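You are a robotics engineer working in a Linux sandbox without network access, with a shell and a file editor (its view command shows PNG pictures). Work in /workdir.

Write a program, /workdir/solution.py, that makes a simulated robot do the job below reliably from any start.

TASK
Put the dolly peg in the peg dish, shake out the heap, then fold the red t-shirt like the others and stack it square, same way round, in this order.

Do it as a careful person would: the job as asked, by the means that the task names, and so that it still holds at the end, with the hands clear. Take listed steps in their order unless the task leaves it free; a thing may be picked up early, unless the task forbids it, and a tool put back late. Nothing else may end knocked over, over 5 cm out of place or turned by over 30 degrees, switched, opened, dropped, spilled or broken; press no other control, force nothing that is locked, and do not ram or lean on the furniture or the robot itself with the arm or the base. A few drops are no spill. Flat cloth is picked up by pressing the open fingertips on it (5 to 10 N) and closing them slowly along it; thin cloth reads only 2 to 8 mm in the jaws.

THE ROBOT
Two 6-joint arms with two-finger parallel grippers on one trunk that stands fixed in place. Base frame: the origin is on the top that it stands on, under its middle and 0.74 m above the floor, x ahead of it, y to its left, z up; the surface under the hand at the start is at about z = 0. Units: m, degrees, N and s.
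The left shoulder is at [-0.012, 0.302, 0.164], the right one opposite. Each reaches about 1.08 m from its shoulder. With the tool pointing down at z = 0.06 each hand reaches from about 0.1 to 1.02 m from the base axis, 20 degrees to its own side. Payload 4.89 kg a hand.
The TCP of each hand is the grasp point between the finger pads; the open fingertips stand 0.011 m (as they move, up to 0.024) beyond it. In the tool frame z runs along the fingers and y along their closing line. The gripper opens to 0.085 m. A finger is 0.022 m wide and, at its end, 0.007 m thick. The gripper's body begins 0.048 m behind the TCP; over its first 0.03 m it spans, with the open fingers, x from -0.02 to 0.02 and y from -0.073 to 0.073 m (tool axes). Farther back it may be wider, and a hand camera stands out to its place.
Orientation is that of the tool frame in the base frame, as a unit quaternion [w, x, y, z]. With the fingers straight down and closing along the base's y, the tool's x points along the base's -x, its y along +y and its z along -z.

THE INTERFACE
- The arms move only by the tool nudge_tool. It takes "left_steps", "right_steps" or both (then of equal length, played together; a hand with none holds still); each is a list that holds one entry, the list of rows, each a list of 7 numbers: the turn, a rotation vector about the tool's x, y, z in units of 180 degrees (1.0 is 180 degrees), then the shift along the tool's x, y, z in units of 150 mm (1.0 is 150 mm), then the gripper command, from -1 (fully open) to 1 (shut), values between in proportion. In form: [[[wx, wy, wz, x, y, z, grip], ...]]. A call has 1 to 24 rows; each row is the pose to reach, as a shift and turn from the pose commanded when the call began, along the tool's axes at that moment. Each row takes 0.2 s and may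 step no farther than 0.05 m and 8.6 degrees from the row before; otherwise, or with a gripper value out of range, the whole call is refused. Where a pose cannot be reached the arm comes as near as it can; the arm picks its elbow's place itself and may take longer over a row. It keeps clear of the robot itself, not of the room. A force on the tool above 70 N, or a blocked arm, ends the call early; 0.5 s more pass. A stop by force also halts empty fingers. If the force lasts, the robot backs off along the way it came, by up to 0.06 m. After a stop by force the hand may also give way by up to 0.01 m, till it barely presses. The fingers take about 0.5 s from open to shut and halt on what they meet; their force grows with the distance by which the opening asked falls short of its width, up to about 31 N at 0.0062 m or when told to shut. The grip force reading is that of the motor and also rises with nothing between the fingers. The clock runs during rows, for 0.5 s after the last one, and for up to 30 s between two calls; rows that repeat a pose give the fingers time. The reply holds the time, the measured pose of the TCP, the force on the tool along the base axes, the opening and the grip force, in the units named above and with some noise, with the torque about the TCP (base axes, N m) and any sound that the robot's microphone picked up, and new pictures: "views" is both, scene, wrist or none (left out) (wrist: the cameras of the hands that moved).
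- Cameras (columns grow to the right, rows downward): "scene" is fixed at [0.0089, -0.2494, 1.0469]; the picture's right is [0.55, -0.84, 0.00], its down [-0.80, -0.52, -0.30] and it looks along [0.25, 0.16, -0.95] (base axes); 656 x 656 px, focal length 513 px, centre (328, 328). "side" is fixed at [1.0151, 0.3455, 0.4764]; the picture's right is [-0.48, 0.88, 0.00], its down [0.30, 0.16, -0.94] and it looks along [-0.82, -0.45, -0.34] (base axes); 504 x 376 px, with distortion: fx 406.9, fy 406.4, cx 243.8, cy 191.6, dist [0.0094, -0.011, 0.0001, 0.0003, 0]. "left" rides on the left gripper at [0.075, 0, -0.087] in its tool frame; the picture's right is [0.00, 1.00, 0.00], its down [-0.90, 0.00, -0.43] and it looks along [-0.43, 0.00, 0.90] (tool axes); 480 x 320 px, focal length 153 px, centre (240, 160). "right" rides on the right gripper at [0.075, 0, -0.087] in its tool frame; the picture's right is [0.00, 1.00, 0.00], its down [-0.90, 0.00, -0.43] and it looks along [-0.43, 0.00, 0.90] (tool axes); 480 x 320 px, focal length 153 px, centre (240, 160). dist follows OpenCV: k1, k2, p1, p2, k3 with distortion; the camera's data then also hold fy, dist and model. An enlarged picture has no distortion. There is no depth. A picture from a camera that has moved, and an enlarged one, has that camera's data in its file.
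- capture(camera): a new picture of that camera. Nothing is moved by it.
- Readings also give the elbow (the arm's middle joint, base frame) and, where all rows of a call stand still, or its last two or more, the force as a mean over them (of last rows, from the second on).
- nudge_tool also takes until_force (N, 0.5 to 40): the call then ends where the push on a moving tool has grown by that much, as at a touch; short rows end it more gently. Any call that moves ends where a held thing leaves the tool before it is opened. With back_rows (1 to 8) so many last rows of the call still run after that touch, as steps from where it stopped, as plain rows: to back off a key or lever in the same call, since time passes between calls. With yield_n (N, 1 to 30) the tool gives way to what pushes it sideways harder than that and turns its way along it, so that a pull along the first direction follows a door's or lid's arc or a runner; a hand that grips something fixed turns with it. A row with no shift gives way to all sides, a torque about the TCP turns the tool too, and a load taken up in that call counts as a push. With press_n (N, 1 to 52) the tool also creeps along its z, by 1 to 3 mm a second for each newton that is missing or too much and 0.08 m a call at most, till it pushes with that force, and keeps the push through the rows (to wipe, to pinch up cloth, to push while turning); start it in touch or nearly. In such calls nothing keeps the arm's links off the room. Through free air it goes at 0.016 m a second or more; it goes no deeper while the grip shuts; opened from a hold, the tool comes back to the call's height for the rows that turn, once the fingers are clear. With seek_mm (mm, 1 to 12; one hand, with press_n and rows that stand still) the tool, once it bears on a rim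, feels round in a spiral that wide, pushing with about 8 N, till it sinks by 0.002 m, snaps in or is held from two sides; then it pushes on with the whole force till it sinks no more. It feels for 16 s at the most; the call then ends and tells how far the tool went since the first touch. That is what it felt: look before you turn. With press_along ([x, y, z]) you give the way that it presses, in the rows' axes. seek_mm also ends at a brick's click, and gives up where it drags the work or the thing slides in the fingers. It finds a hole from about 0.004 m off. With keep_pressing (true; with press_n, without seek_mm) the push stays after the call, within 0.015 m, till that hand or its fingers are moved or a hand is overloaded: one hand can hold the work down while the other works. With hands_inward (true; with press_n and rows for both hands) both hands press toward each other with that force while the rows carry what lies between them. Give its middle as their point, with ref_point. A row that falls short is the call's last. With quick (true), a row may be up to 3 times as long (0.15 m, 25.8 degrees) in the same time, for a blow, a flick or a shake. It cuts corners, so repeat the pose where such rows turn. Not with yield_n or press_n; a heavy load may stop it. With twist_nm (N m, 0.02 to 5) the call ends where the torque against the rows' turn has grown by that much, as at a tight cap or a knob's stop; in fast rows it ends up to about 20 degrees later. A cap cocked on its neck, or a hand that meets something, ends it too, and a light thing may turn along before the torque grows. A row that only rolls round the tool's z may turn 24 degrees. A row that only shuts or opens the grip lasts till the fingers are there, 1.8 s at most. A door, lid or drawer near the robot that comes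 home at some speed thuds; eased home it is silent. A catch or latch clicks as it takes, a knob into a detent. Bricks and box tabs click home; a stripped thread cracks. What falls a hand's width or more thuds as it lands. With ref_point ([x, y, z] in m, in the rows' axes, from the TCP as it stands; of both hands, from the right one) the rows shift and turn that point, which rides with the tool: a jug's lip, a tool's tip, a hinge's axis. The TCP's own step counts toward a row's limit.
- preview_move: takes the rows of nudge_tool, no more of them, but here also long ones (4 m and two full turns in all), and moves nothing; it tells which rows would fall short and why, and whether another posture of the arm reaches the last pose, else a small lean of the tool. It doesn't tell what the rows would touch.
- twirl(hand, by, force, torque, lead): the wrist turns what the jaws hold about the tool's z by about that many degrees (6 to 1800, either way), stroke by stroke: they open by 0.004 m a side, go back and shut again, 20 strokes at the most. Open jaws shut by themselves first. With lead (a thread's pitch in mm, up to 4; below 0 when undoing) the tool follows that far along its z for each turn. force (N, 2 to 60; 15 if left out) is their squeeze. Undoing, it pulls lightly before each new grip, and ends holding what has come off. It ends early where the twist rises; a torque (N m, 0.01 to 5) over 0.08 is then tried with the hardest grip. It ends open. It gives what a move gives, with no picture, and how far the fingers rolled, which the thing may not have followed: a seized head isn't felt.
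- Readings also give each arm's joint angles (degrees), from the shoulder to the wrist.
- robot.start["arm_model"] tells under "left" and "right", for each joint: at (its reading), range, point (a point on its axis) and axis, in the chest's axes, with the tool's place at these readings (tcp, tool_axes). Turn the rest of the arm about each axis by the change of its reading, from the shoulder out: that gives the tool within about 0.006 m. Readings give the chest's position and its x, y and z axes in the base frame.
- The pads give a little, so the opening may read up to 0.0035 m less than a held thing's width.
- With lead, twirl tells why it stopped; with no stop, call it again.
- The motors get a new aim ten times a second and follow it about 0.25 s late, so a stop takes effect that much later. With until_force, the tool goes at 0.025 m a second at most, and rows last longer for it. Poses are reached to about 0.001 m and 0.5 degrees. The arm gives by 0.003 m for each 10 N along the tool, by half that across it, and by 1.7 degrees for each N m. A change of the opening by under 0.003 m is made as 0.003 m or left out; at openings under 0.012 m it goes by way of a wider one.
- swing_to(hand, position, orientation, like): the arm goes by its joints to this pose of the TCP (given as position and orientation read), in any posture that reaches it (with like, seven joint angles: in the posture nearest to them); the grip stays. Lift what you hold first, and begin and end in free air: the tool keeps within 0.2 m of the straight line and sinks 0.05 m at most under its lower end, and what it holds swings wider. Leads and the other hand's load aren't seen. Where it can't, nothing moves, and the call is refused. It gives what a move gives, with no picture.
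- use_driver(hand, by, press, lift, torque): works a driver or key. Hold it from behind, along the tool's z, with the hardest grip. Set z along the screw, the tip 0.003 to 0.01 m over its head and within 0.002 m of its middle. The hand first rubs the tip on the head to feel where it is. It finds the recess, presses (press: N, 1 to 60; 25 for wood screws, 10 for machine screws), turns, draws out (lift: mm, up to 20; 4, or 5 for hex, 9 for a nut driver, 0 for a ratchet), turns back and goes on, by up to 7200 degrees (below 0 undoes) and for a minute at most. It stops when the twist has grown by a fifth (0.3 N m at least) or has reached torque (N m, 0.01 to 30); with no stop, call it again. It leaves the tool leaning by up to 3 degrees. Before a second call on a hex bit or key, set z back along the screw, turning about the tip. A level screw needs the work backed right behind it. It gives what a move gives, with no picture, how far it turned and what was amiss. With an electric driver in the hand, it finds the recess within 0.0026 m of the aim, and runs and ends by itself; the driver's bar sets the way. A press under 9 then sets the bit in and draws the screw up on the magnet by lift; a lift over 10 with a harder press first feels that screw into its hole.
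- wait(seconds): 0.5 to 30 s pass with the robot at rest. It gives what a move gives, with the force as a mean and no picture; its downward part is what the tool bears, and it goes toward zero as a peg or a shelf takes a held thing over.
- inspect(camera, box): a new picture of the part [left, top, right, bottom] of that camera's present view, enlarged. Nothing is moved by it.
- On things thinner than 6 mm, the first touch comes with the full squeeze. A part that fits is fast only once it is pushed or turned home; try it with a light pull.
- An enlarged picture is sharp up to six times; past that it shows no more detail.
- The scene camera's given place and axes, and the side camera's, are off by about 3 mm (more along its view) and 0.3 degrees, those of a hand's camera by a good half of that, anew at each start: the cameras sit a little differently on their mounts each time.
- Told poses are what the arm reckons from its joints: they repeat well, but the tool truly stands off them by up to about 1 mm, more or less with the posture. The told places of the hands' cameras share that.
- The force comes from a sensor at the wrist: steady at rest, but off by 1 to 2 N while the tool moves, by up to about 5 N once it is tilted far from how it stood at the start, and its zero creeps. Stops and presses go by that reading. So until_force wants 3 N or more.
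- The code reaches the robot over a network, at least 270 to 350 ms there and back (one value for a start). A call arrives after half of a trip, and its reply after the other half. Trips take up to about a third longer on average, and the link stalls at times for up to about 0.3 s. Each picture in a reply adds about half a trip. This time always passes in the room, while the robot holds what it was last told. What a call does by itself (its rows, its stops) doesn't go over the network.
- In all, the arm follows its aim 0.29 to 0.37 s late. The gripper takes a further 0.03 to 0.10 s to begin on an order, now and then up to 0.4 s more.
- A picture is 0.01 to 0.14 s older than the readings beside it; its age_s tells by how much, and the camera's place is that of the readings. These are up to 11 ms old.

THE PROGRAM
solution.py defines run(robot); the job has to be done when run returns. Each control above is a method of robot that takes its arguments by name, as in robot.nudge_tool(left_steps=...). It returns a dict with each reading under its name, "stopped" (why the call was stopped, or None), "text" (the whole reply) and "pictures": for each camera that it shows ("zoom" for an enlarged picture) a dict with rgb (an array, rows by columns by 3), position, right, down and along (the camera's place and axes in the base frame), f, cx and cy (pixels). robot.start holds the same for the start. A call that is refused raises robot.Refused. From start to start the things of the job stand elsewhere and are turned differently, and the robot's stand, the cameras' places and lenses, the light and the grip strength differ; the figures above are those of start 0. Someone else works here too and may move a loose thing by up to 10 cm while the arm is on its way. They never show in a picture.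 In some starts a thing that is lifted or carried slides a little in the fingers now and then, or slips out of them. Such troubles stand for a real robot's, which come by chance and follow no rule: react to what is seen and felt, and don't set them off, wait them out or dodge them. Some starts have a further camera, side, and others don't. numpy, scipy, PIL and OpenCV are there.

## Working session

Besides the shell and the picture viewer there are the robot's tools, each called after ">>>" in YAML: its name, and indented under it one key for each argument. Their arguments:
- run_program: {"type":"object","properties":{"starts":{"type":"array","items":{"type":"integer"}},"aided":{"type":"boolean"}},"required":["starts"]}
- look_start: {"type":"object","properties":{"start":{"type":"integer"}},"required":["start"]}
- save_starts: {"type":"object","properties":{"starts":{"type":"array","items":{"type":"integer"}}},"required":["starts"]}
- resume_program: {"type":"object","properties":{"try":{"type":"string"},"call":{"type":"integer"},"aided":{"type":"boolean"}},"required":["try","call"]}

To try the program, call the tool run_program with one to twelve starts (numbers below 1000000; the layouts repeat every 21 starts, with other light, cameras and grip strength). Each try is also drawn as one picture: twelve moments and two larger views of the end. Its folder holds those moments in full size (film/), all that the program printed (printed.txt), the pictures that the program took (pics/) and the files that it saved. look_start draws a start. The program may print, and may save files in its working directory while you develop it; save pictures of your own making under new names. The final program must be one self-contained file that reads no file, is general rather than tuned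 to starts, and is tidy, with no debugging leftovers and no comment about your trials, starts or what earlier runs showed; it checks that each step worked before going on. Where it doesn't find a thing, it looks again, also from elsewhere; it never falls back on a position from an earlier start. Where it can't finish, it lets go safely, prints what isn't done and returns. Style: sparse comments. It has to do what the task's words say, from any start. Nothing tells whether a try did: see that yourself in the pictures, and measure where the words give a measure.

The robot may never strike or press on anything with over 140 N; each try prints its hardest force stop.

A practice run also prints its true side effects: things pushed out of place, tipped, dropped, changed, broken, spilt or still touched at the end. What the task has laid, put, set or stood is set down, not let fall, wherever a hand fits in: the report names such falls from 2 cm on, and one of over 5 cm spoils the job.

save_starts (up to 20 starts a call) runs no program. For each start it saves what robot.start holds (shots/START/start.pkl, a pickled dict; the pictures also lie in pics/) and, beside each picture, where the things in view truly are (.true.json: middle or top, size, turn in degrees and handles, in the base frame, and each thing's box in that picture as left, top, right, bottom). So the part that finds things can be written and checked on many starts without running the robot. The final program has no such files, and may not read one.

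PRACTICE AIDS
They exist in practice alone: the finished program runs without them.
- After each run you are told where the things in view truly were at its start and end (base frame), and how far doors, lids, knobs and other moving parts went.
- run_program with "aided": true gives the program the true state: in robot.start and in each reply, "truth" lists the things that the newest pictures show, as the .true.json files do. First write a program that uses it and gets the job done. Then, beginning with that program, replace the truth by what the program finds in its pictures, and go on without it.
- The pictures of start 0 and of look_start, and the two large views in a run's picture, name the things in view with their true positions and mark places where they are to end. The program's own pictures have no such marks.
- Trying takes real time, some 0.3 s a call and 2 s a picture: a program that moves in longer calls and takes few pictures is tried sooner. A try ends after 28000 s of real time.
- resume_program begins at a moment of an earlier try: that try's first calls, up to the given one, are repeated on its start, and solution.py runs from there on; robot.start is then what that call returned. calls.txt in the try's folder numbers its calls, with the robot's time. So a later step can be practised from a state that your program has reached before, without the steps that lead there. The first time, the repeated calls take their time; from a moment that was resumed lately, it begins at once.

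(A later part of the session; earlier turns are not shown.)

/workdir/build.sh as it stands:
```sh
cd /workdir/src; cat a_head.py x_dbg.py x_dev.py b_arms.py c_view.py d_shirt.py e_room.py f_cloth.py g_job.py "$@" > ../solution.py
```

```bash
cd /workdir && sh build.sh && wc -l solution.py src/*.py && cat src/x_dbg.py src/x_dev.py && ls runs | tail -5
```

```text
  1715 solution.py
    55 src/a_head.py
   336 src/b_arms.py
   167 src/c_view.py
   110 src/d_shirt.py
    27 src/e1.py
    52 src/e2.py
    34 src/e3.py
    35 src/e4.py
    54 src/e5.py
    42 src/e6.py
    34 src/e7.py
    30 src/e8.py
    42 src/e9.py
   189 src/e_room.py
   224 src/f_cloth.py
   591 src/g_job.py
    75 src/motion0.py
    49 src/util0.py
    76 src/x2.py
    35 src/x_dbg.py
     8 src/x_dev.py
     1 src/x_model.py
    63 src/x_util.py
     1 src/x_var.py
  4045 total
import time as _t, os as _os, pickle as _pk, sys as _sys
_T0 = _t.time(); _LOG = []
VAR = dict(steps=11, cycles=4, peg=False, slack=0.012)
SNAP = {}
def snap(job, centre, radius=0.2, c='side'):
    if VAR.get('mock') or c not in job.robot.start['pictures']: return
    v = View(job.robot.start['pictures'][c]); px = v.pixel(np.array(centre)); r = v.f * radius / norm(np.array(centre) - v.position)
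    box = [int(b) for b in (max(px[0] - r * 1.3, 0), max(px[1] - r, 0), min(px[0] + r * 1.3, v.size[0]), min(px[1] + r, v.size[1]))]
    if box[2] > box[0] + 20 and box[3] > box[1] + 20: job.arms.call('inspect', camera=c, box=box)
def log(*a):
    line = ' '.join(str(x) for x in a); _LOG.append(line)
    if VAR.get('print'): print(line)
    else: open('log.txt', 'a').write(line + '\n')
def truth(arms):
    return [(x.get('lies_open'), x.get('top_z')) for x in arms.now.get('truth', []) if x['name'] == 'red t-shirt'] or ''
np.set_printoptions(suppress=True, linewidth=200)
def dump(job):
    if VAR.get('mock'): return
    r = job.room; F = lambda f: (f.origin, f.angle)
    _pk.dump(dict(model=job.robot.start['arm_model'], edge=r.edge.astype('f4'), fixed=r.fixed, things={k: (F(v[0]), *v[1:]) for k, v in r.things.items()},
                  pile_size=job.pile_size), open('state.pkl', 'wb'))
def revive(robot, path, centre, radius=0.3):
    d = _pk.load(open(path, 'rb'))
    class R:
        start = {**robot.start, 'arm_model': d['model']}
        def __getattr__(s, k): return getattr(robot, k)
    job = Job(R())
    r = job.room = Room.__new__(Room)
    r.cells = r.CORNER + r.CELL * lattice(*map(np.arange, r.SHAPE)); r.edge, r.fixed, r.things = d['edge'], d['fixed'], {}
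    r.note(**{k: (Frame(*v[0]), *v[1:]) for k, v in d['things'].items()})
    job.pile, job.pile_size = r.things['pile'][0], d['pile_size']
    job.arms.ground, job.hands = r.height, Hands(job.arms, r)
    job.centre, job.radius = np.array(centre, float), radius
    job.plan_sites()
    return job
def dev(robot):
    if VAR.get('mock'): return False
    VAR['start'] = int(_os.getcwd().split('start')[-1].split('_')[0])
    if robot.start['time_s'] > 1:
        exec(open('/workdir/exp.py').read(), globals())
        experiment(robot)
        return True
    return False
015_start5
015_start6
015_start8
016_start3
017_start10
```

```bash
cd /workdir && cat src/g_job.py
```

```text
# ---------------------------------------------------------------- the job

LOOKOUTS = np.array([(0.45, 0.25), (0.42, -0.25), (0.25, 0.0), (0.65, 0.0), (0.6, 0.5), (0.45, -0.55)])


class Job:
    def __init__(self, robot):
        self.robot, self.arms = robot, Arms(robot)
        self.eyes, self.matcher, self.rng = Eyes(self.arms), Matcher(), np.random.default_rng(0)
        self.hands = None

    # ------------------------------------------------------------ finding things

    def survey(self):
        given = self.robot.start["pictures"]
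        views = [self.eyes.view(given["scene"], "scene")]
        views += [self.eyes.view({**given[h], "rgb": given[h]["rgb"][:185]}, h) for h in HANDS if h in given]
        for count, spot in enumerate(LOOKOUTS):
            views += [self.eyes.wide(self.eyes.aim(spot, 0.26)), self.eyes.wide("scene")]
            self.room = Room(views, [arm.base for arm in self.arms.arm.values()])
            if count and self.room.heap is not None and self.room.stack is not None:
                break
        else:
            raise GiveUp("the heap or the pile was not found")
        self.arms.ground, self.hands = self.room.height, Hands(self.arms, self.room)
        self.centre, self.radius = self.room.heap, 0.18
        self.measure_pile(self.room.stack)

    def measure_pile(self, near):
        for attempt in range(6):
            found = find_pile(self.eyes.look(near, 0.18 + 0.015 * attempt, PILE_TOP, again=attempt > 0), near)
            if found:
                self.pile, self.pile_size = found
                self.room.note(pile=(self.pile, self.pile_size + 0.018, PILE_TOP))
                return
        raise GiveUp("the pile could not be made out")

    def search(self, name, hands=HANDS, near=None):
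        frame = find_small(self.eyes.wide("scene"), self.room, name) or near
        for spot in [self.pile.world((0.2, 0)), *LOOKOUTS]:
            if frame:
                break
            view = self.eyes.look(spot, 0.22, hands=hands, bias=0)
            frame = find_small(view, self.room, name) or find_small(self.eyes.wide("scene"), self.room, name)
        if not frame:
            raise GiveUp(f"the {name} was not found")
        return frame

    def find_dish(self, near=None, hands=HANDS):
        for attempt in range(5):
            near = self.search("dish", hands).origin if near is None else near
            self.view = self.eyes.look(near, 0.11, DISH_TOP, hands=hands, bias=-3, again=attempt > 1)
            dish = find_small(self.view, self.room, "dish", near, 0.145)
            if dish and norm(dish.origin - near) < 0.04:
                self.room.note(dish=(dish, DISH, DISH_TOP))
                return dish
            near = dish and dish.origin
        raise GiveUp("the dish could not be made out")

    # ------------------------------------------------------------ the peg

    def peg_plan(self, peg, dish, hands):
        """Hand and pose to take the peg so that it can be set level in the dish."""
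        spots = peg.world([(along, 0) for along in (0, -0.008, 0.008, -0.018, 0.018, -0.028, 0.028)])
        fingers = spots[:, None] + lattice((-0.012, 0.012), (-0.025, 0.025)).reshape(-1, 2) @ peg.axes
        spot = spots[np.argmax(np.minimum(dish.beyond(fingers, DISH).min(1), 0.002))] if not self.in_dish(peg, dish, 0.04) else spots[0]
        options = []
        for hand in hands:
            arm = self.arms.arm[hand]
            for yaw in self.hands.yaws(hand, spot, peg.axes[1]):
                leans = lattice(np.arange(-40, 41, 5), np.arange(-20, 21, 5)).reshape(-1, 2)
                picks = pose(spot, 0.008, yaw, 0.034, leans @ Frame((0, 0), yaw).axes)
                cost = np.abs(leans) @ (0.5, 1.5) + sum(arm.strain(changed(picks, z=z), self.room.height) for z in (0.008, 0.12))
                cost += self.peg_places(hand, picks, peg, dish)[1].min(0) + 0.02 * abs(yaw - self.arms.sent[hand][3])
                options.append((cost.min(), hand, picks[cost.argmin()]))
        log('   peg plan', [(round(o[0]), o[1], o[2][3:6].round().tolist()) for o in options])  #DBG
        return min(options, key=first)[1:]

    def peg_places(self, hand, picks, peg, dish):
        arm, picks, places = self.arms.arm[hand], np.atleast_2d(picks), []
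        for yaw in self.hands.yaws(hand, dish.origin, dish.axes[1]):
            turn = Frame(dish.origin, yaw - picks[0, 3])
            places.append(pose(turn.world(picks[:, :2] - peg.origin), 0.014, yaw, 0, picks[:, 4:6] @ turn.axes))
        return np.array(places), np.array([arm.strain(p, self.room.height) + 0.02 * np.abs(p[:, 3] - picks[:, 3]) for p in places])

    @staticmethod
    def in_dish(peg, dish, slack=0.008):
        return dish.beyond(peg.world([(PEG[0] / 2, 0), (-PEG[0] / 2, 0)]), DISH).max() < slack - 0.008

    def take_peg(self, peg, dish):
        """Returns the hand, its pose and the peg's frame at the grasp, or None."""
        arms, hands = self.arms, HANDS
        for attempt in range(4):
            hand, pick = self.peg_plan(peg, dish, hands)
            above = pick.copy()
            above[:3] -= 0.14 * tool_turn(pick)[0].apply(UP)
            arms.fly({hand: above}, [pick, changed(pick, dish.origin)], rest=1)
            seen = find_small(self.eyes.zoom(hand, peg.origin, 0.1, 0.014), self.room, "peg", peg.origin, 0.14)
            if attempt == 3 or seen and norm(seen.origin - peg.origin) < 0.025 and abs(wrap(seen.angle - peg.angle, 180)) < 15:
                seen = seen or peg
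                hand, pick = self.peg_plan(seen, dish, [hand])
                if abs(pick[3] - arms.sent[hand][3]) > 30:
                    arms.fly({hand: changed(pick, z=0.12)})
                if self.hands.touch({hand: np.array([changed(pick, z=0.07), changed(pick, z=-0.004)])}, 0.026, 0.002):
                    pick = changed(arms.sent[hand], z=arms.sent[hand][2] + 0.002)
                    arms.run({hand: [pick, changed(pick, opening=0), changed(pick, z=0.07, opening=0)]})
                    log('   peg grasp', pick.round(3), arms.opening(hand))  #DBG
                    if 0.007 < arms.opening(hand) < 0.024:
                        return hand, pick, seen
                    arms.run({hand: [changed(pick, z=pick[2] + 0.003, opening=0)]})
                self.hands.let_go()
                return None
            peg = seen or self.search("peg")
        return None

    def set_peg(self, hand, pick, peg, dish):
        arms, shifts = self.arms, [0, 0.012, -0.012, 0.022, -0.022]
        for shift in shifts:
            dish = self.find_dish(dish.origin, [hand])
            if arms.opening(hand) < 0.007:
                break
            places, costs = self.peg_places(hand, pick, peg, dish)
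            place = places[costs.argmin(), 0]
            place[:2] += shift * towards(place[3])
            arms.fly({hand: changed(place, z=0.11)})
            self.hands.touch({hand: np.array([changed(place, z=0.06), changed(place, z=0)])}, 0.044, 0.002)
            down = arms.sent[hand].copy()
            log('   peg down', down.round(3), arms.opening(hand))  #DBG
            if down[2] < 0.027 or shift == shifts[-1]:
                down[6] = 0.025
                arms.run({hand: [down, down, changed(down, z=0.06)]}, 0.025)
                break
            arms.run({hand: [changed(down, z=0.08)]})
        self.hands.let_go()

    def put_peg_away(self):
        dish = None
        for attempt in range(7):
            dish = self.find_dish(dish and dish.origin)
            peg = find_small(self.view, self.room, "peg", dish.origin, 0.145, 0.02, 0.12)
            if peg and self.in_dish(peg, dish):
                return
            grasp = attempt < 6 and self.take_peg(self.search("peg", near=peg), dish)
            if grasp:
                self.set_peg(*grasp, dish)
        raise GiveUp("the peg could not be set in the dish")

    # ------------------------------------------------------------ seeing the shirt

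    def red_patch(self, view, z):
        patches = [o for o in view.outlines(view.red(), z) if o.area > 0.004 and self.room.inside(o.centre) > -0.08]
        return patches[0] if patches else None

    def see(self, z=0.005):
        """Looks for the shirt where it was left, then farther afield, and returns its outline."""
        outline, spots = None, iter(LOOKOUTS)
        for attempt in range(8):
            view = self.eyes.look(self.centre, self.radius, z, again=attempt > 0)
            found = self.red_patch(view, z)
            if found:
                self.view, outline = view, found
                if view.whole(found, z) or attempt > 2:
                    break
            wider = self.red_patch(self.eyes.wide(self.eyes.hand), z) or self.red_patch(self.eyes.wide("scene"), z)
            centre, radius = cv2.minEnclosingCircle(wider.polygon) if wider else (next(spots, self.centre), 0.3)
            self.centre, self.radius = np.array(centre), min(radius + 0.04, 0.32)
        if outline is None:
            raise GiveUp("the red t-shirt was not found")
        self.centre = outline.centre
        log('see', round(self.arms.now['time_s']), np.round(np.hstack(outline.box()), 3), round(outline.area, 3), truth(self.arms))  #DBG
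        return outline

    def faces_up(self, shirt):
        nape = Frame(shirt.world(NAPE), shirt.angle)
        view = self.eyes.zoom(self.eyes.hand, nape.world((-0.035, 0)), 0.1)
        score = view.neckline(nape, 0.004, view.red())
        log('   neckline %.3f' % score)  #DBG
        return score > 0.055

    # ------------------------------------------------------------ shaking out

    def surface(self, point):
        return float(self.room.height(point)) if self.room.clear(point) < 0 else 0.0

    def plan_sites(self):
        """For each way to lay the shirt and each order of the hands (+1: left hand on the left), the sites at all headings."""
        sites = self.sites = Sites(self.arms, self.room)
        self.handed, self.places = self.handedness(), {}
        streak = np.array([(0.02, 0.04), (-0.35, 0.12), (-0.56, 0.07), (-0.56, -0.07), (-0.35, -0.12), (0.02, -0.04)])
        wedge = np.array([(0.02, 0.25), (-0.32, 0.13), (-0.32, -0.13), (0.02, -0.25)])
        back = mark("shoulder", 0)
        for order in (1, -1):
            for hand in HANDS:
                self.places[hand, order] = sites.find(streak, [(*np.array([(0, 0), (-0.5, 0)])[::order], False)], hands=[hand],
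                                                      carries=[(np.zeros(2), False), (np.array([-0.54, 0]), True)])

            def laid(width, depth):
                return [(*abreast(0, width, order), False), (*abreast(-depth - 0.04, width, order), True)]
            aslant = [(*np.array([(-0.25, -0.05 * side), (-0.08, 0.14 * side)])[::-order * side], False) for side in (1, -1)]
            self.places["ends", order] = sites.find(wedge, laid(0.48, 0.3) + aslant)
            self.places["hem", order] = sites.find(PATTERN * (-1, 1), laid(0.285, 0.434) + [(*abreast(-0.394, 0.256, order), False)])
            sides = [[mark(name, side) - back for name in ("tip", "hem")] for side in (1, -1)]
            footprint = np.vstack([PATTERN, (-0.03, -0.159), (-0.03, 0.159)]) - back
            for then in (1, -1):
                halving = [(*abreast(along, 0.14, then), False) for along in (0.015, -0.385)]
                self.places["shoulder", order, then] = sites.find(footprint, laid(0.256, 0.394) + halving, sides)

    def site(self, kind, order, pair, then=None, last=False):
        """Cost and frame of the best site to which the hands can turn from a pair of points, and if last, on to the pile."""
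        def cost(found):
            extra = 0 if pair is None else self.sites.winding(pair, found[1].world(abreast(0, 0.25, order)))
            if last:
                extra += self.sites.winding(found[1].world(abreast(0, 0.16, then)), self.pile.world(abreast(0, 0.16, -then)))
            return found[0] + extra, found[1]
        return min(map(cost, self.places[(kind, order, then) if then else (kind, order)]), key=first)

    def trail(self, point, closing, orders=(1, -1), shakes=1):
        """Lifts the shirt by one point, shakes it and draws it out along the table."""
        options, extras = [], []
        for hand in HANDS:
            cost, site = min((self.site(hand, order, None) for order in orders), key=first)
            arm = self.arms.arm[hand]
            for yaw in self.hands.yaws(hand, point, closing):
                spots = np.vstack([(point + self.centre) / 2, site.world([(-0.54, 0), (-0.53, 0), (-0.03, 0), (0, 0)])])
                spin = np.clip(yaw - heading(point - arm.base[:2]), -90, 90)
                stops = pose(spots, [0.3, 0.59, 0.5, 0.04, 0.012], heading(spots - arm.base[:2]) + spin)
                options.append([{hand: p} for p in (pose(point, self.surface(point), yaw, JAWS), *stops)])
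                extras.append(cost)
        pick, *stops = self.hands.cheapest(options, extras)
        hand, = pick
        end, way = stops[-1][hand][:2], unit(stops[-1][hand][:2] - stops[1][hand][:2])
        log('trail', hand, point.round(3), stops[1][hand][:2].round(2), end.round(2))  #DBG
        self.hands.pinch(pick, 0.03, [stop[hand] for stop in stops])
        self.centre, self.radius = end - 0.24 * way, 0.28
        self.hands.carry([stops[0], {hand: changed(stops[0][hand], z=0.59)}, stops[1]])
        self.hands.shake([hand], shakes)
        self.hands.carry(stops[2:])
        self.hands.release({hand: way}, 0.01)
        return way

    def lay(self, grips, site, order, depth, width, shake=False):
        """Lifts the shirt by two points and lays it down again, drawn along the site's axis to its origin."""
        line = Hold.uncrossed(site.angle + 90 * order)
        options = []
        for yaws in itertools.product(*[self.hands.yaws(h, *grip) for h, grip in zip(HANDS, grips)]):
            hold = Hold({h: pose(grip[0], self.surface(grip[0]), yaw, JAWS) for h, grip, yaw in zip(HANDS, grips, yaws)})
            hold.width = width
            options.append([hold.picks, hold.at(site.world((-depth, 0)), depth, line), hold.at(site.origin, 0.013, line)])
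        hold = Hold(self.hands.cheapest(options)[0])
        top, start = depth + 0.08 + 0.04 * shake, site.world((-depth - 0.04, 0))
        log('lay', hold.middle.round(2), round(hold.line), round(hold.width, 3), '->', site.origin.round(2), site.angle, order, round(line))  #DBG
        self.hands.pinch(hold.picks, 0.02 * shake)
        over = (hold.middle + self.centre) / 2
        self.centre, self.radius = site.world((0.02 - depth / 2, 0)), 0.3
        self.hands.carry([hold.at(hold.middle, 0.04, hold.line), hold.at(over, top - 0.12, hold.line), hold.at(over, top, hold.line),
                          hold.at(start, top, line)], rest=3 * (not shake))
        if hold.width < width - 0.015:
            hold.width = self.hands.stretch(width + 0.01)
            log('   stretched', round(hold.width, 3))  #DBG
            self.hands.carry([hold.at(start, top, line)])
< truncated lines 261-346 >
...plans.append((cost + more, share, site, order))
            for other in (1, -1) if order != wanted else ():
                more, site = self.site("shoulder", other, pair, -other)
                plans.append((cost + more + direct + 25, share, site, other))
        cost, *plan = min(plans, key=first)
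        log('facing', face, [(round(p[0]), p[3]) for p in plans], round(direct))  #DBG
        if cost < direct + 110:
            return self.lay(*plan, 0.394, 0.256)
        side = int(self.rng.choice((1, -1)))
        return self.trail(*self.grip(outline, lie, "hem", side), [-face * side * wanted])

    def foldable(self, shirt):
        corners, body = shirt.world(abreast(0.4, 0.16, self.handed)), shirt.world(spaced(PATTERN, 0.03))
        cost = self.sites.pair_cost(*corners) + self.sites.winding(corners, self.pile.world(abreast(0, 0.16, -self.handed)))
        log('   foldable', round(cost), self.room.inside(body).min().round(3), self.room.clear(body).min().round(3))  #DBG
        planned = self.site("shoulder", self.handed, None, self.handed, True)[0]
        return cost < planned + 100 and self.room.inside(body).min() > -0.03 and self.room.clear(body).min() > -0.015

    def loosen(self, outline, way, fruitless):
        """One step on a shirt whose shape tells nothing yet; returns the way along which it was drawn out, if it was."""
        if way is None:
            return self.trail(*self.corner(outline), shakes=2)
        length, kind = np.ptp(outline.ring @ way), fruitless % 4
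        if kind == 3:
            offs = (outline.ring - outline.farthest(way)) @ across(unit(outline.farthest(way) - outline.farthest(-way)))
            return self.trail(*self.tip(outline, across(way) * np.sign(offs[np.abs(offs).argmax()])), shakes=3)
        if length < 0.455 - 0.004 * fruitless:
            return self.trail(*self.tip(outline, -way))
        return self.lay_anyhow([self.tip(outline, way * end) for end in (1, -1)], "ends", 0.3, 0.52)

    def shake_out(self):
        """Works the shirt until it lies open and face down; returns its frame, from the middle of the hem, and outline."""
        way, fruitless, lays, misses = None, 0, 0, 0
        for _ in range(VAR['steps']):
            outline = self.see()
            misfit, lie = self.matcher.fit(outline)[0]
            flat_misfit, shirt, fault = self.matcher.flat(outline)
            log('   fit %.2f flat %.2f fault %.3f' % (misfit, flat_misfit, fault), lie.numbers.round(2))  #DBG
            last_way, way, face = way, None, 0
            if flat_misfit < 0.18:
                face = 1 if self.faces_up(shirt) else -1
                if face < 0 and fault < 0.012 + 0.004 * lays + VAR.get('slack', 0) and self.foldable(shirt):
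                    return shirt, outline
                misfit, lie = flat_misfit, Lie(*shirt.world(MIDDLE), shirt.angle)
            pair = [name for name in ("shoulder", "hem") if misfit < 0.18 and all(self.free(outline, lie, name, s) for s in (1, -1))]
            try:
                if not pair or misses > 1:
                    way, fruitless = self.loosen(outline, last_way, fruitless), fruitless + 1
                elif "hem" in pair and (lays % 4 == 3 or len(pair) == 1):
                    lays += 1
                    self.lay_anyhow([self.grip(outline, lie, "hem", s, misses) for s in (1, -1)], "hem", 0.434, 0.285)
                elif face:
                    lays += 1
                    way = self.turn_face_down(outline, lie, face, misses)
                else:
                    self.lay_anyhow([self.grip(outline, lie, "shoulder", s, misses) for s in (1, -1)], "shoulder", 0.394, 0.256)
                fruitless, misses = 0 if pair else fruitless, 0
            except Dropped:
                log('   DROPPED', [self.arms.opening(h) for h in HANDS])  #DBG
                misses += 1
                self.hands.let_go()
        raise GiveUp("the shirt would not lie open")

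    # ------------------------------------------------------------ folding and stacking

    def tried(self, step, *arguments, z=0.005):
        """Does a step with the cloth, lets go safely if it fails, and returns the outline that is left."""
        try:
            step(*arguments)
        except Dropped:
            log('   DROPPED', [self.arms.opening(h) for h in HANDS])  #DBG
            self.hands.let_go()
        return self.see(z)

    def spread_sleeve(self, shirt, outline, side):
        """Lifts a curled sleeve by its upper seam and lays it out again."""
        seam = np.linspace(mark("shoulder", side), mark("tip", side), 25)
        shown = np.cumprod([outline.depth(p) > -0.012 for p in shirt.world(seam)]).sum()
        spot = seam[np.clip(shown - 4, 3, 19)]
        out = unit(across(seam[0] - seam[-1]) * side) @ shirt.axes
        point = outline.nearest(shirt.world(spot))
        offsets = np.array([(-0.01, -0.005, 0.04), (-0.04, -0.025, 0.095), (-0.04, -0.015, 0.075), (-0.02, 0, 0.035), (0, 0.004, 0.011)])
        path = np.c_[shirt.world(spot + offsets[:, :2] * (1, side)), offsets[:, 2]]
        kind = VAR['spread']; k = np.array([0.3, 1, 1, 0.7, 0])[:, None]  #DBG
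        path = np.c_[path, k * 45 * side * (kind == 2), k * 30 * side * shirt.axes[1] * (kind == 1)]  #DBG
        if kind == 3:  #DBG
            point = outline.farthest(unit((-0.3, side)) @ shirt.axes, shirt.world((0.31, side * 0.2)), 0.07); out = outline.outward(point)  #DBG
            end = shirt.world(np.array((0.325, side * 0.24)) if norm(shirt.local(point) - seam[0]) < 0.14 else (0.27, side * 0.215))  #DBG
            path = np.c_[np.linspace(point, end, 4), [0.03, 0.05, 0.04, 0.011]]  #DBG
        log('spread', side, 'kind', kind, 'shown', shown)  #DBG
        self.hands.lead([(point - 0.007 * out, out, path)], out)

    def fold_grip(self, shirt, outline, name, side):
        """Point, way out and path of a place on the edge that is turned in to give the pile's width."""
        ahead, aside = shirt.axes * [[1], [side]]
        if name == "hem":
            corner = outline.farthest(aside - 0.6 * ahead, shirt.world(mark(name, side)), 0.08)
            point, out = outline.nearest(corner + 0.02 * ahead + 0.005 * aside), aside
        else:
            point = outline.farthest(aside, shirt.world((0.32, side * 0.22)), 0.1)
            band = outline.ring[(norm(outline.ring - point) < 0.06) & ((point - outline.ring) @ aside < 0.02)]
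            point = outline.nearest(band.mean(0))
            out = outline.outward(point)
        along, far = shirt.local(point) * (1, side)
        start, end = point - 0.007 * out, shirt.world((along, side * (self.pile_size[1] + (0.009 if name == "hem" else 0.016) - far)))
        log('   grip', name, np.round([along, far], 3))  #DBG
        turn = np.linspace(0, np.pi, 7)[1:]
        return start, out, at_height(start + np.outer((1 - np.cos(turn)) / 2, end - start), 0.012 * turn / np.pi + 0.3 * norm(end - start) * np.sin(turn))

    def fold_side(self, shirt, outline, side):
        """Turns one side in: with both hands where they can, and then what still stands out."""
        for attempt in range(4):
            over = side * edges(shirt, outline)[(1 - side) // 2] - self.pile_size[1] / 2
            log('   over', side, over.round(3))  #DBG
            names = [name for name, worst in (("sleeve", over[3:].max()), ("hem", over[0])) if worst > 0.016]
            if not names:
                break
            grips = [self.fold_grip(shirt, outline, name, side) for name in names]
            cost = self.hands.share_out(grips)[0]
            log('fold', side, names, round(cost))  #DBG
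            outline = self.tried(self.hands.lead, grips[:1] if cost > 80 else grips, -side * shirt.axes[1])
        return outline

    def halve(self, shirt, outline, deeper):
        """Brings the shoulders of the strip over onto its hem."""
        ahead, aside = shirt.axes
        middle, options = edges(shirt, outline)[:, 2:].mean(), []
        for order in (1, -1):
            corners = {h: outline.farthest(ahead + 1.2 * SIDE[h] * order * aside) for h in HANDS}
            for yaws in itertools.product(*[self.hands.yaws(h, corners[h], ahead) for h in HANDS]):
                hold = Hold({h: pose(corners[h] - 0.016 * SIDE[h] * order * aside - (0.013 + deeper) * ahead, 0, yaw, 0.045,
                                     -3 * ahead - 8 * SIDE[h] * order * aside) for h, yaw in zip(HANDS, yaws)}, 8)
                options.append([hold.picks, hold.at(shirt.world((0.02, 0)), 0.03, hold.line, -20 * ahead)])
        hold = Hold(self.hands.cheapest(options)[0], 8)
        along, off = shirt.local(hold.middle) - (0, middle)
        off += edges(shirt, outline)[:, :2].mean()
        log('halve', np.round([along, off, hold.width], 3))  #DBG
        self.hands.pinch(hold.picks, 0.016)
        hold.width += 0.01
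        end = 0.437 - along + VAR.get('end', 0)
        self.hands.carry([hold.at(shirt.world((s, off)), z, hold.line, -lean * ahead) for s, z, lean in (
            (along - 0.02, 0.06, 0), (along - 0.09, 0.14, 0), (0.21, 0.185, 0), (end + 0.1, 0.13, 10), (end, 0.035, 25))], 0.03, rest=1)
        self.centre, self.radius = shirt.world((0.11, 0)), 0.18
        self.hands.release(dict.fromkeys(HANDS, -ahead), 0.015)

    def measure_folded(self, outline, angle):
        """Frame (from the middle, heading to the collar) and size of the folded shirt."""
        def size_at(turn):
            return np.ptp(Frame((0, 0), turn).local(outline.ring), axis=0)
        frame = Frame(outline.centre, min(angle + np.arange(-20, 21), key=lambda turn: size_at(turn).prod()))
        local = frame.local(outline.ring)
        frame, size = Frame(frame.world((local.max(0) + local.min(0)) / 2), frame.angle), size_at(frame.angle)
        nape = Frame(frame.world((size[0] / 2 - 0.014, 0)), frame.angle)
        collar = self.view.neckline(nape, self.surface(frame.origin) + 0.022, self.view.red())
        log('folded', frame.origin.round(3), round(frame.angle), 'size', size.round(3), 'fill %.2f collar %.3f' % (outline.area / size.prod(), collar))  #DBG
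        return frame, size

    def stack(self, folded, outline, deeper):
        """Takes the folded shirt by both sides near its collar and lays it on the pile."""
        ahead, aside = folded.axes
        local, options, handeds = folded.local(outline.ring), [], []
        along = local[:, 0].max() - 0.05 - deeper
        band = local[np.abs(local[:, 0] - along) < 0.012, 1]
        for handed in (1, -1):
            spots = folded.world([(along, band.max() - 0.018 - deeper), (along, band.min() + 0.018 + deeper)])[::-handed]
            for yaws in itertools.product(*[self.hands.yaws(h, spot, aside) for h, spot in zip(HANDS, spots)]):
                hold = Hold({h: pose(spot, 0, yaw, 0.055, 10 * SIDE[h] * handed * aside) for h, spot, yaw in zip(HANDS, spots, yaws)}, 10)
                options.append([hold.picks, *self.stacking_stops(hold, handed, along, (band.max() + band.min()) / 2)])
        picks, *stops = self.hands.cheapest(options)
        hold = Hold(picks, 10)
        log('stack', hold.middle.round(3), round(hold.line), 'width %.3f along %.3f' % (hold.width, along))  #DBG
        self.hands.pinch(picks, 0.02)
        top = stops[0]["left"][2]
        self.hands.carry([hold.at(hold.middle - 0.03 * ahead, 0.1, hold.line), hold.at(hold.middle - 0.12 * ahead, top, hold.line), stops[0]], rest=3)
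        self.centre, self.radius = self.pile.origin, 0.18
        self.hands.carry(stops[1:], 0.03, rest=1)
        out = unit(stops[-1]["left"][:2] - stops[-1]["right"][:2])
        self.hands.release({h: SIDE[h] * out for h in HANDS}, 0.015, 0.04)

    def do_shirt(self):
        self.plan_sites()
        dump(self)  #DBG
        shirt, outline = self.shake_out()
        rng = np.random.default_rng(VAR.get('start', 0))
        for count in range(VAR['cycles']):
            if count:
                VAR['lay'] = int(rng.integers(4))
                lie = Lie(*shirt.world(MIDDLE), shirt.angle)
                VAR['out'] = 0.025 * (VAR['lay'] == 3)
                log('LAY', VAR['lay'])
                outline = self.tried(self.turn_face_down, outline, lie, -1, 0)
                VAR['out'] = 0; del VAR['lay']
                misfit, shirt, fault = self.matcher.flat(outline)
                log('   flat %.2f fault %.3f' % (misfit, fault))
                if misfit > 0.2:
                    shirt, outline = self.shake_out()
            log('REACH', [round(sleeve_reach(shirt, outline, side), 3) for side in (1, -1)])
            self.centre, self.radius = shirt.world(MIDDLE), 0.28
            for again in range(1 + (count == VAR['cycles'] - 1)):
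                for side in (1, -1):
                    if sleeve_reach(shirt, outline, side) < 0.215:
                        VAR['spread'] = int(rng.integers(4))
                        before = sleeve_reach(shirt, outline, side)
                        outline = self.tried(self.spread_sleeve, shirt, outline, side)
                        misfit, shirt, fault = self.matcher.flat(outline)
                        log('SPREAD', VAR['spread'], side, '%.3f -> %.3f flat %.2f fault %.3f' % (before, sleeve_reach(shirt, outline, side), misfit, fault))
        for side in (1, -1):
            outline = self.fold_side(shirt, outline, side)
        log('strip', edges(shirt, outline).round(3).tolist())
        for attempt in range(3):
            outline = self.tried(self.halve, shirt, outline, 0.006 * attempt, z=0.012)
            if np.ptp(outline.ring @ shirt.axes[0]) < 0.38:
                break
        folded, size = self.measure_folded(outline, shirt.angle + 180)
        snap(self, at_height(folded.origin, 0.02), 0.15)
        self.measure_pile(self.pile.origin)
        outline = self.tried(self.stack, folded, outline, 0, z=PILE_TOP + 0.015)
        folded, size = self.measure_folded(outline, self.pile.angle)
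        log('RESULT', self.pile.local(folded.origin).round(3), round(wrap(folded.angle - self.pile.angle)), (size - self.pile_size).round(3))
        snap(self, at_height(folded.origin, 0.06), 0.15)


def edges(shirt, outline):
    """The left and right edges of the outline, sideways in the shirt's frame, from the hem to the shoulders."""
    local = shirt.local(outline.ring)
    bands = [local[np.argsort(np.abs(local[:, 0] - along))[:40], 1] for along in (0.035, 0.13, 0.21, 0.28, 0.35)]
    return np.array([[band.max() for band in bands], [band.min() for band in bands]])


def sleeve_reach(shirt, outline, side):
    local = shirt.local(outline.ring)
    return (side * local[np.abs(local[:, 0] - 0.33) < 0.04, 1]).max(initial=0)


def run(robot):
    if dev(robot): return  #DBG
    job = Job(robot)
    try:
        job.survey()
        if VAR['peg']: job.put_peg_away()
        else: job.find_dish()
        job.do_shirt()
    except (GiveUp, robot.Refused) as reason:
        print("Not done:", reason)
        if job.hands:
            job.hands.let_go()
```

```bash
cd /workdir && sed -n 255,350p src/g_job.py
```

```text
        self.hands.carry([hold.at(hold.middle, 0.04, hold.line), hold.at(over, top - 0.12, hold.line), hold.at(over, top, hold.line),
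                          hold.at(start, top, line)], rest=3 * (not shake))
        if hold.width < width - 0.015:
            hold.width = self.hands.stretch(width + 0.01)
            log('   stretched', round(hold.width, 3))  #DBG
            self.hands.carry([hold.at(start, top, line)])
        if shake:
            self.hands.shake(HANDS)
        kind = VAR.get('lay', 0); hold.width += 0.012 * (kind == 3)  #DBG
        toe = lambda stop, k=1: {h: changed(p, yaw=p[3] + 35 * k * (kind == 1) * SIDE[h] * order) for h, p in stop.items()}  #DBG
        stops = [toe(hold.at(start, depth + 0.02, line)), toe(hold.at(start + 0.012 * site.axes[0], depth - 0.04, line)),
                 toe(hold.at(site.world((-0.18 - 0.055 * (kind == 2), 0)), 0.15, line)), toe(hold.at(site.world((-0.09 - 0.04 * (kind == 2), 0)), 0.075, line), 0.7),
                 hold.at(site.world((-0.035, 0)), 0.03, line), hold.at(site.origin, 0.013, line)]
        if 'lay' in VAR:  #DBG
            self.hands.carry(stops[:3]); snap(self, at_height(site.world((-0.2, 0)), 0.08), 0.22); stops = stops[3:]  #DBG
        self.hands.carry(stops, rest=1)
        self.hands.release(dict.fromkeys(HANDS, site.axes[0]))

    def shares(self, grips):
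        """Both ways to share two grips between the hands: cost, grips (left, right), their points, and +1 if as given."""
        for kept in (1, -1):
            pair = np.array([point for point, _ in grips[::kept]])
            yield self.sites.pair_cost(*pair), grips[::kept], pair, kept

    def lay_anyhow(self, grips, kind, depth, width):
        plans = []
        for (cost, share, pair, _), order in itertools.product(self.shares(grips), (1, -1)):
            hopeful = kind == "shoulder" and order == self.handed
            more, site = self.site(kind, order, pair, order if kind == "shoulder" else None, hopeful)
            plans.append((cost + more - 15 * hopeful, share, site, order))
        log(kind, [round(p[0]) for p in plans])  #DBG
        self.lay(*min(plans, key=first)[1:], depth, width, shake=kind == "ends")

    @staticmethod
    def tip(outline, way):
        point = outline.farthest(way)
        out = outline.outward(point)
        return point - 0.016 * out, across(out)

    @staticmethod
    def grip(outline, lie, name, side, misses=0):
        """Where to pinch the edge at a shoulder or by a corner of the hem, and the way out there."""
        if name == "hem":
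            corner = mark(name, side)
            out, aside = (unit(lie.world(corner) - lie.world(corner - step)) for step in ((-0.01, 0), (0, 0.01 * side)))
            return outline.farthest(out + aside, lie.world(corner), 0.05) - (0.009 + 0.008 * misses) * out - 0.018 * aside, out
        point = outline.nearest(lie.world(mark(name, side) + VAR.get('out', 0) * np.array([-0.44, 0.9 * side])))
        out = outline.outward(point)
        return point - (0.007 + 0.008 * misses) * out, out

    def free(self, outline, lie, name, side):
        """Whether a point of the pattern shows at the outline with no far-off layer under or over it."""
        spot = mark(name, side)
        alone = lie.cover(spot) > 0.02 or abs(spot @ lie.normal - lie.offset) < 0.04
        return alone and abs(outline.depth(lie.world(spot))) < 0.035

    def corner(self, outline):
        """A jutting point of the outline that is easy to reach, with some chance in the choice."""
        ring = outline.ring[::4]
        sharp = norm(ring - (np.roll(ring, 4, 0) + np.roll(ring, -4, 0)) / 2)
        score = 3 * sharp + norm(ring - outline.centre) + self.rng.uniform(0, 0.06, len(ring))
        score -= 0.004 * np.minimum(*[self.sites.effort(h, ring) for h in HANDS])
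        score -= 6 * (lack(self.room.clear(ring), 0.05) + lack(self.room.inside(ring), 0.015))
        convex = cv2.convexHull(ring.astype(np.float32), returnPoints=False)[:, 0]
        point = ring[convex[score[convex].argmax()]]
        out = outline.outward(point)
        return point - 0.016 * out, across(out)

    def stacking_stops(self, hold, handed, along=0.07, aside=0.0):
        """Poses that lay a folded shirt on the pile, fold first, when it is held so far from its middle."""
        line, hang = Hold.uncrossed(self.pile.angle - 90 * handed), along + self.pile_size[0] / 2
        return [hold.at(self.pile.world((along - short, aside)), PILE_TOP + height, line)
                for short, height in ((hang + 0.012, hang + 0.06), (hang + 0.012, hang + 0.015), (hang - 0.012, hang - 0.035), (0.095, 0.1), (0, 0.02))]

    def handedness(self):
        """+1 if the left hand had better bring the wearer's left shoulder to the pile, else -1."""
        costs = {}
        for handed, flips in itertools.product((1, -1), itertools.product((0, 1), repeat=2)):
            spots = self.pile.world(abreast(0, 0.13, -handed))
            picks = {h: pose(spot, 0, self.hands.yaws(h, spot, self.pile.axes[1])[flip]) for h, spot, flip in zip(HANDS, spots, flips)}
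            costs[handed, flips] = self.hands.cost(self.stacking_stops(Hold(picks, 10), handed)[::2])
        log('handedness', np.round(list(costs.values())))  #DBG
        return min(costs, key=costs.get)[0]

    def turn_face_down(self, outline, lie, face, misses):
        """Lays the shirt, whose upper face is known, a step nearer to lying ready to fold."""
        wanted, plans = self.handed, []
        direct = self.site("shoulder", wanted, None, wanted, True)[0]
        for cost, share, pair, kept in self.shares([self.grip(outline, lie, "shoulder", side, misses) for side in (1, -1)]):
            order = -face * kept
            more, site = self.site("shoulder", order, pair, wanted, True)
            plans.append((cost + more, share, site, order))
            for other in (1, -1) if order != wanted else ():
                more, site = self.site("shoulder", other, pair, -other)
                plans.append((cost + more + direct + 25, share, site, other))
        cost, *plan = min(plans, key=first)
```

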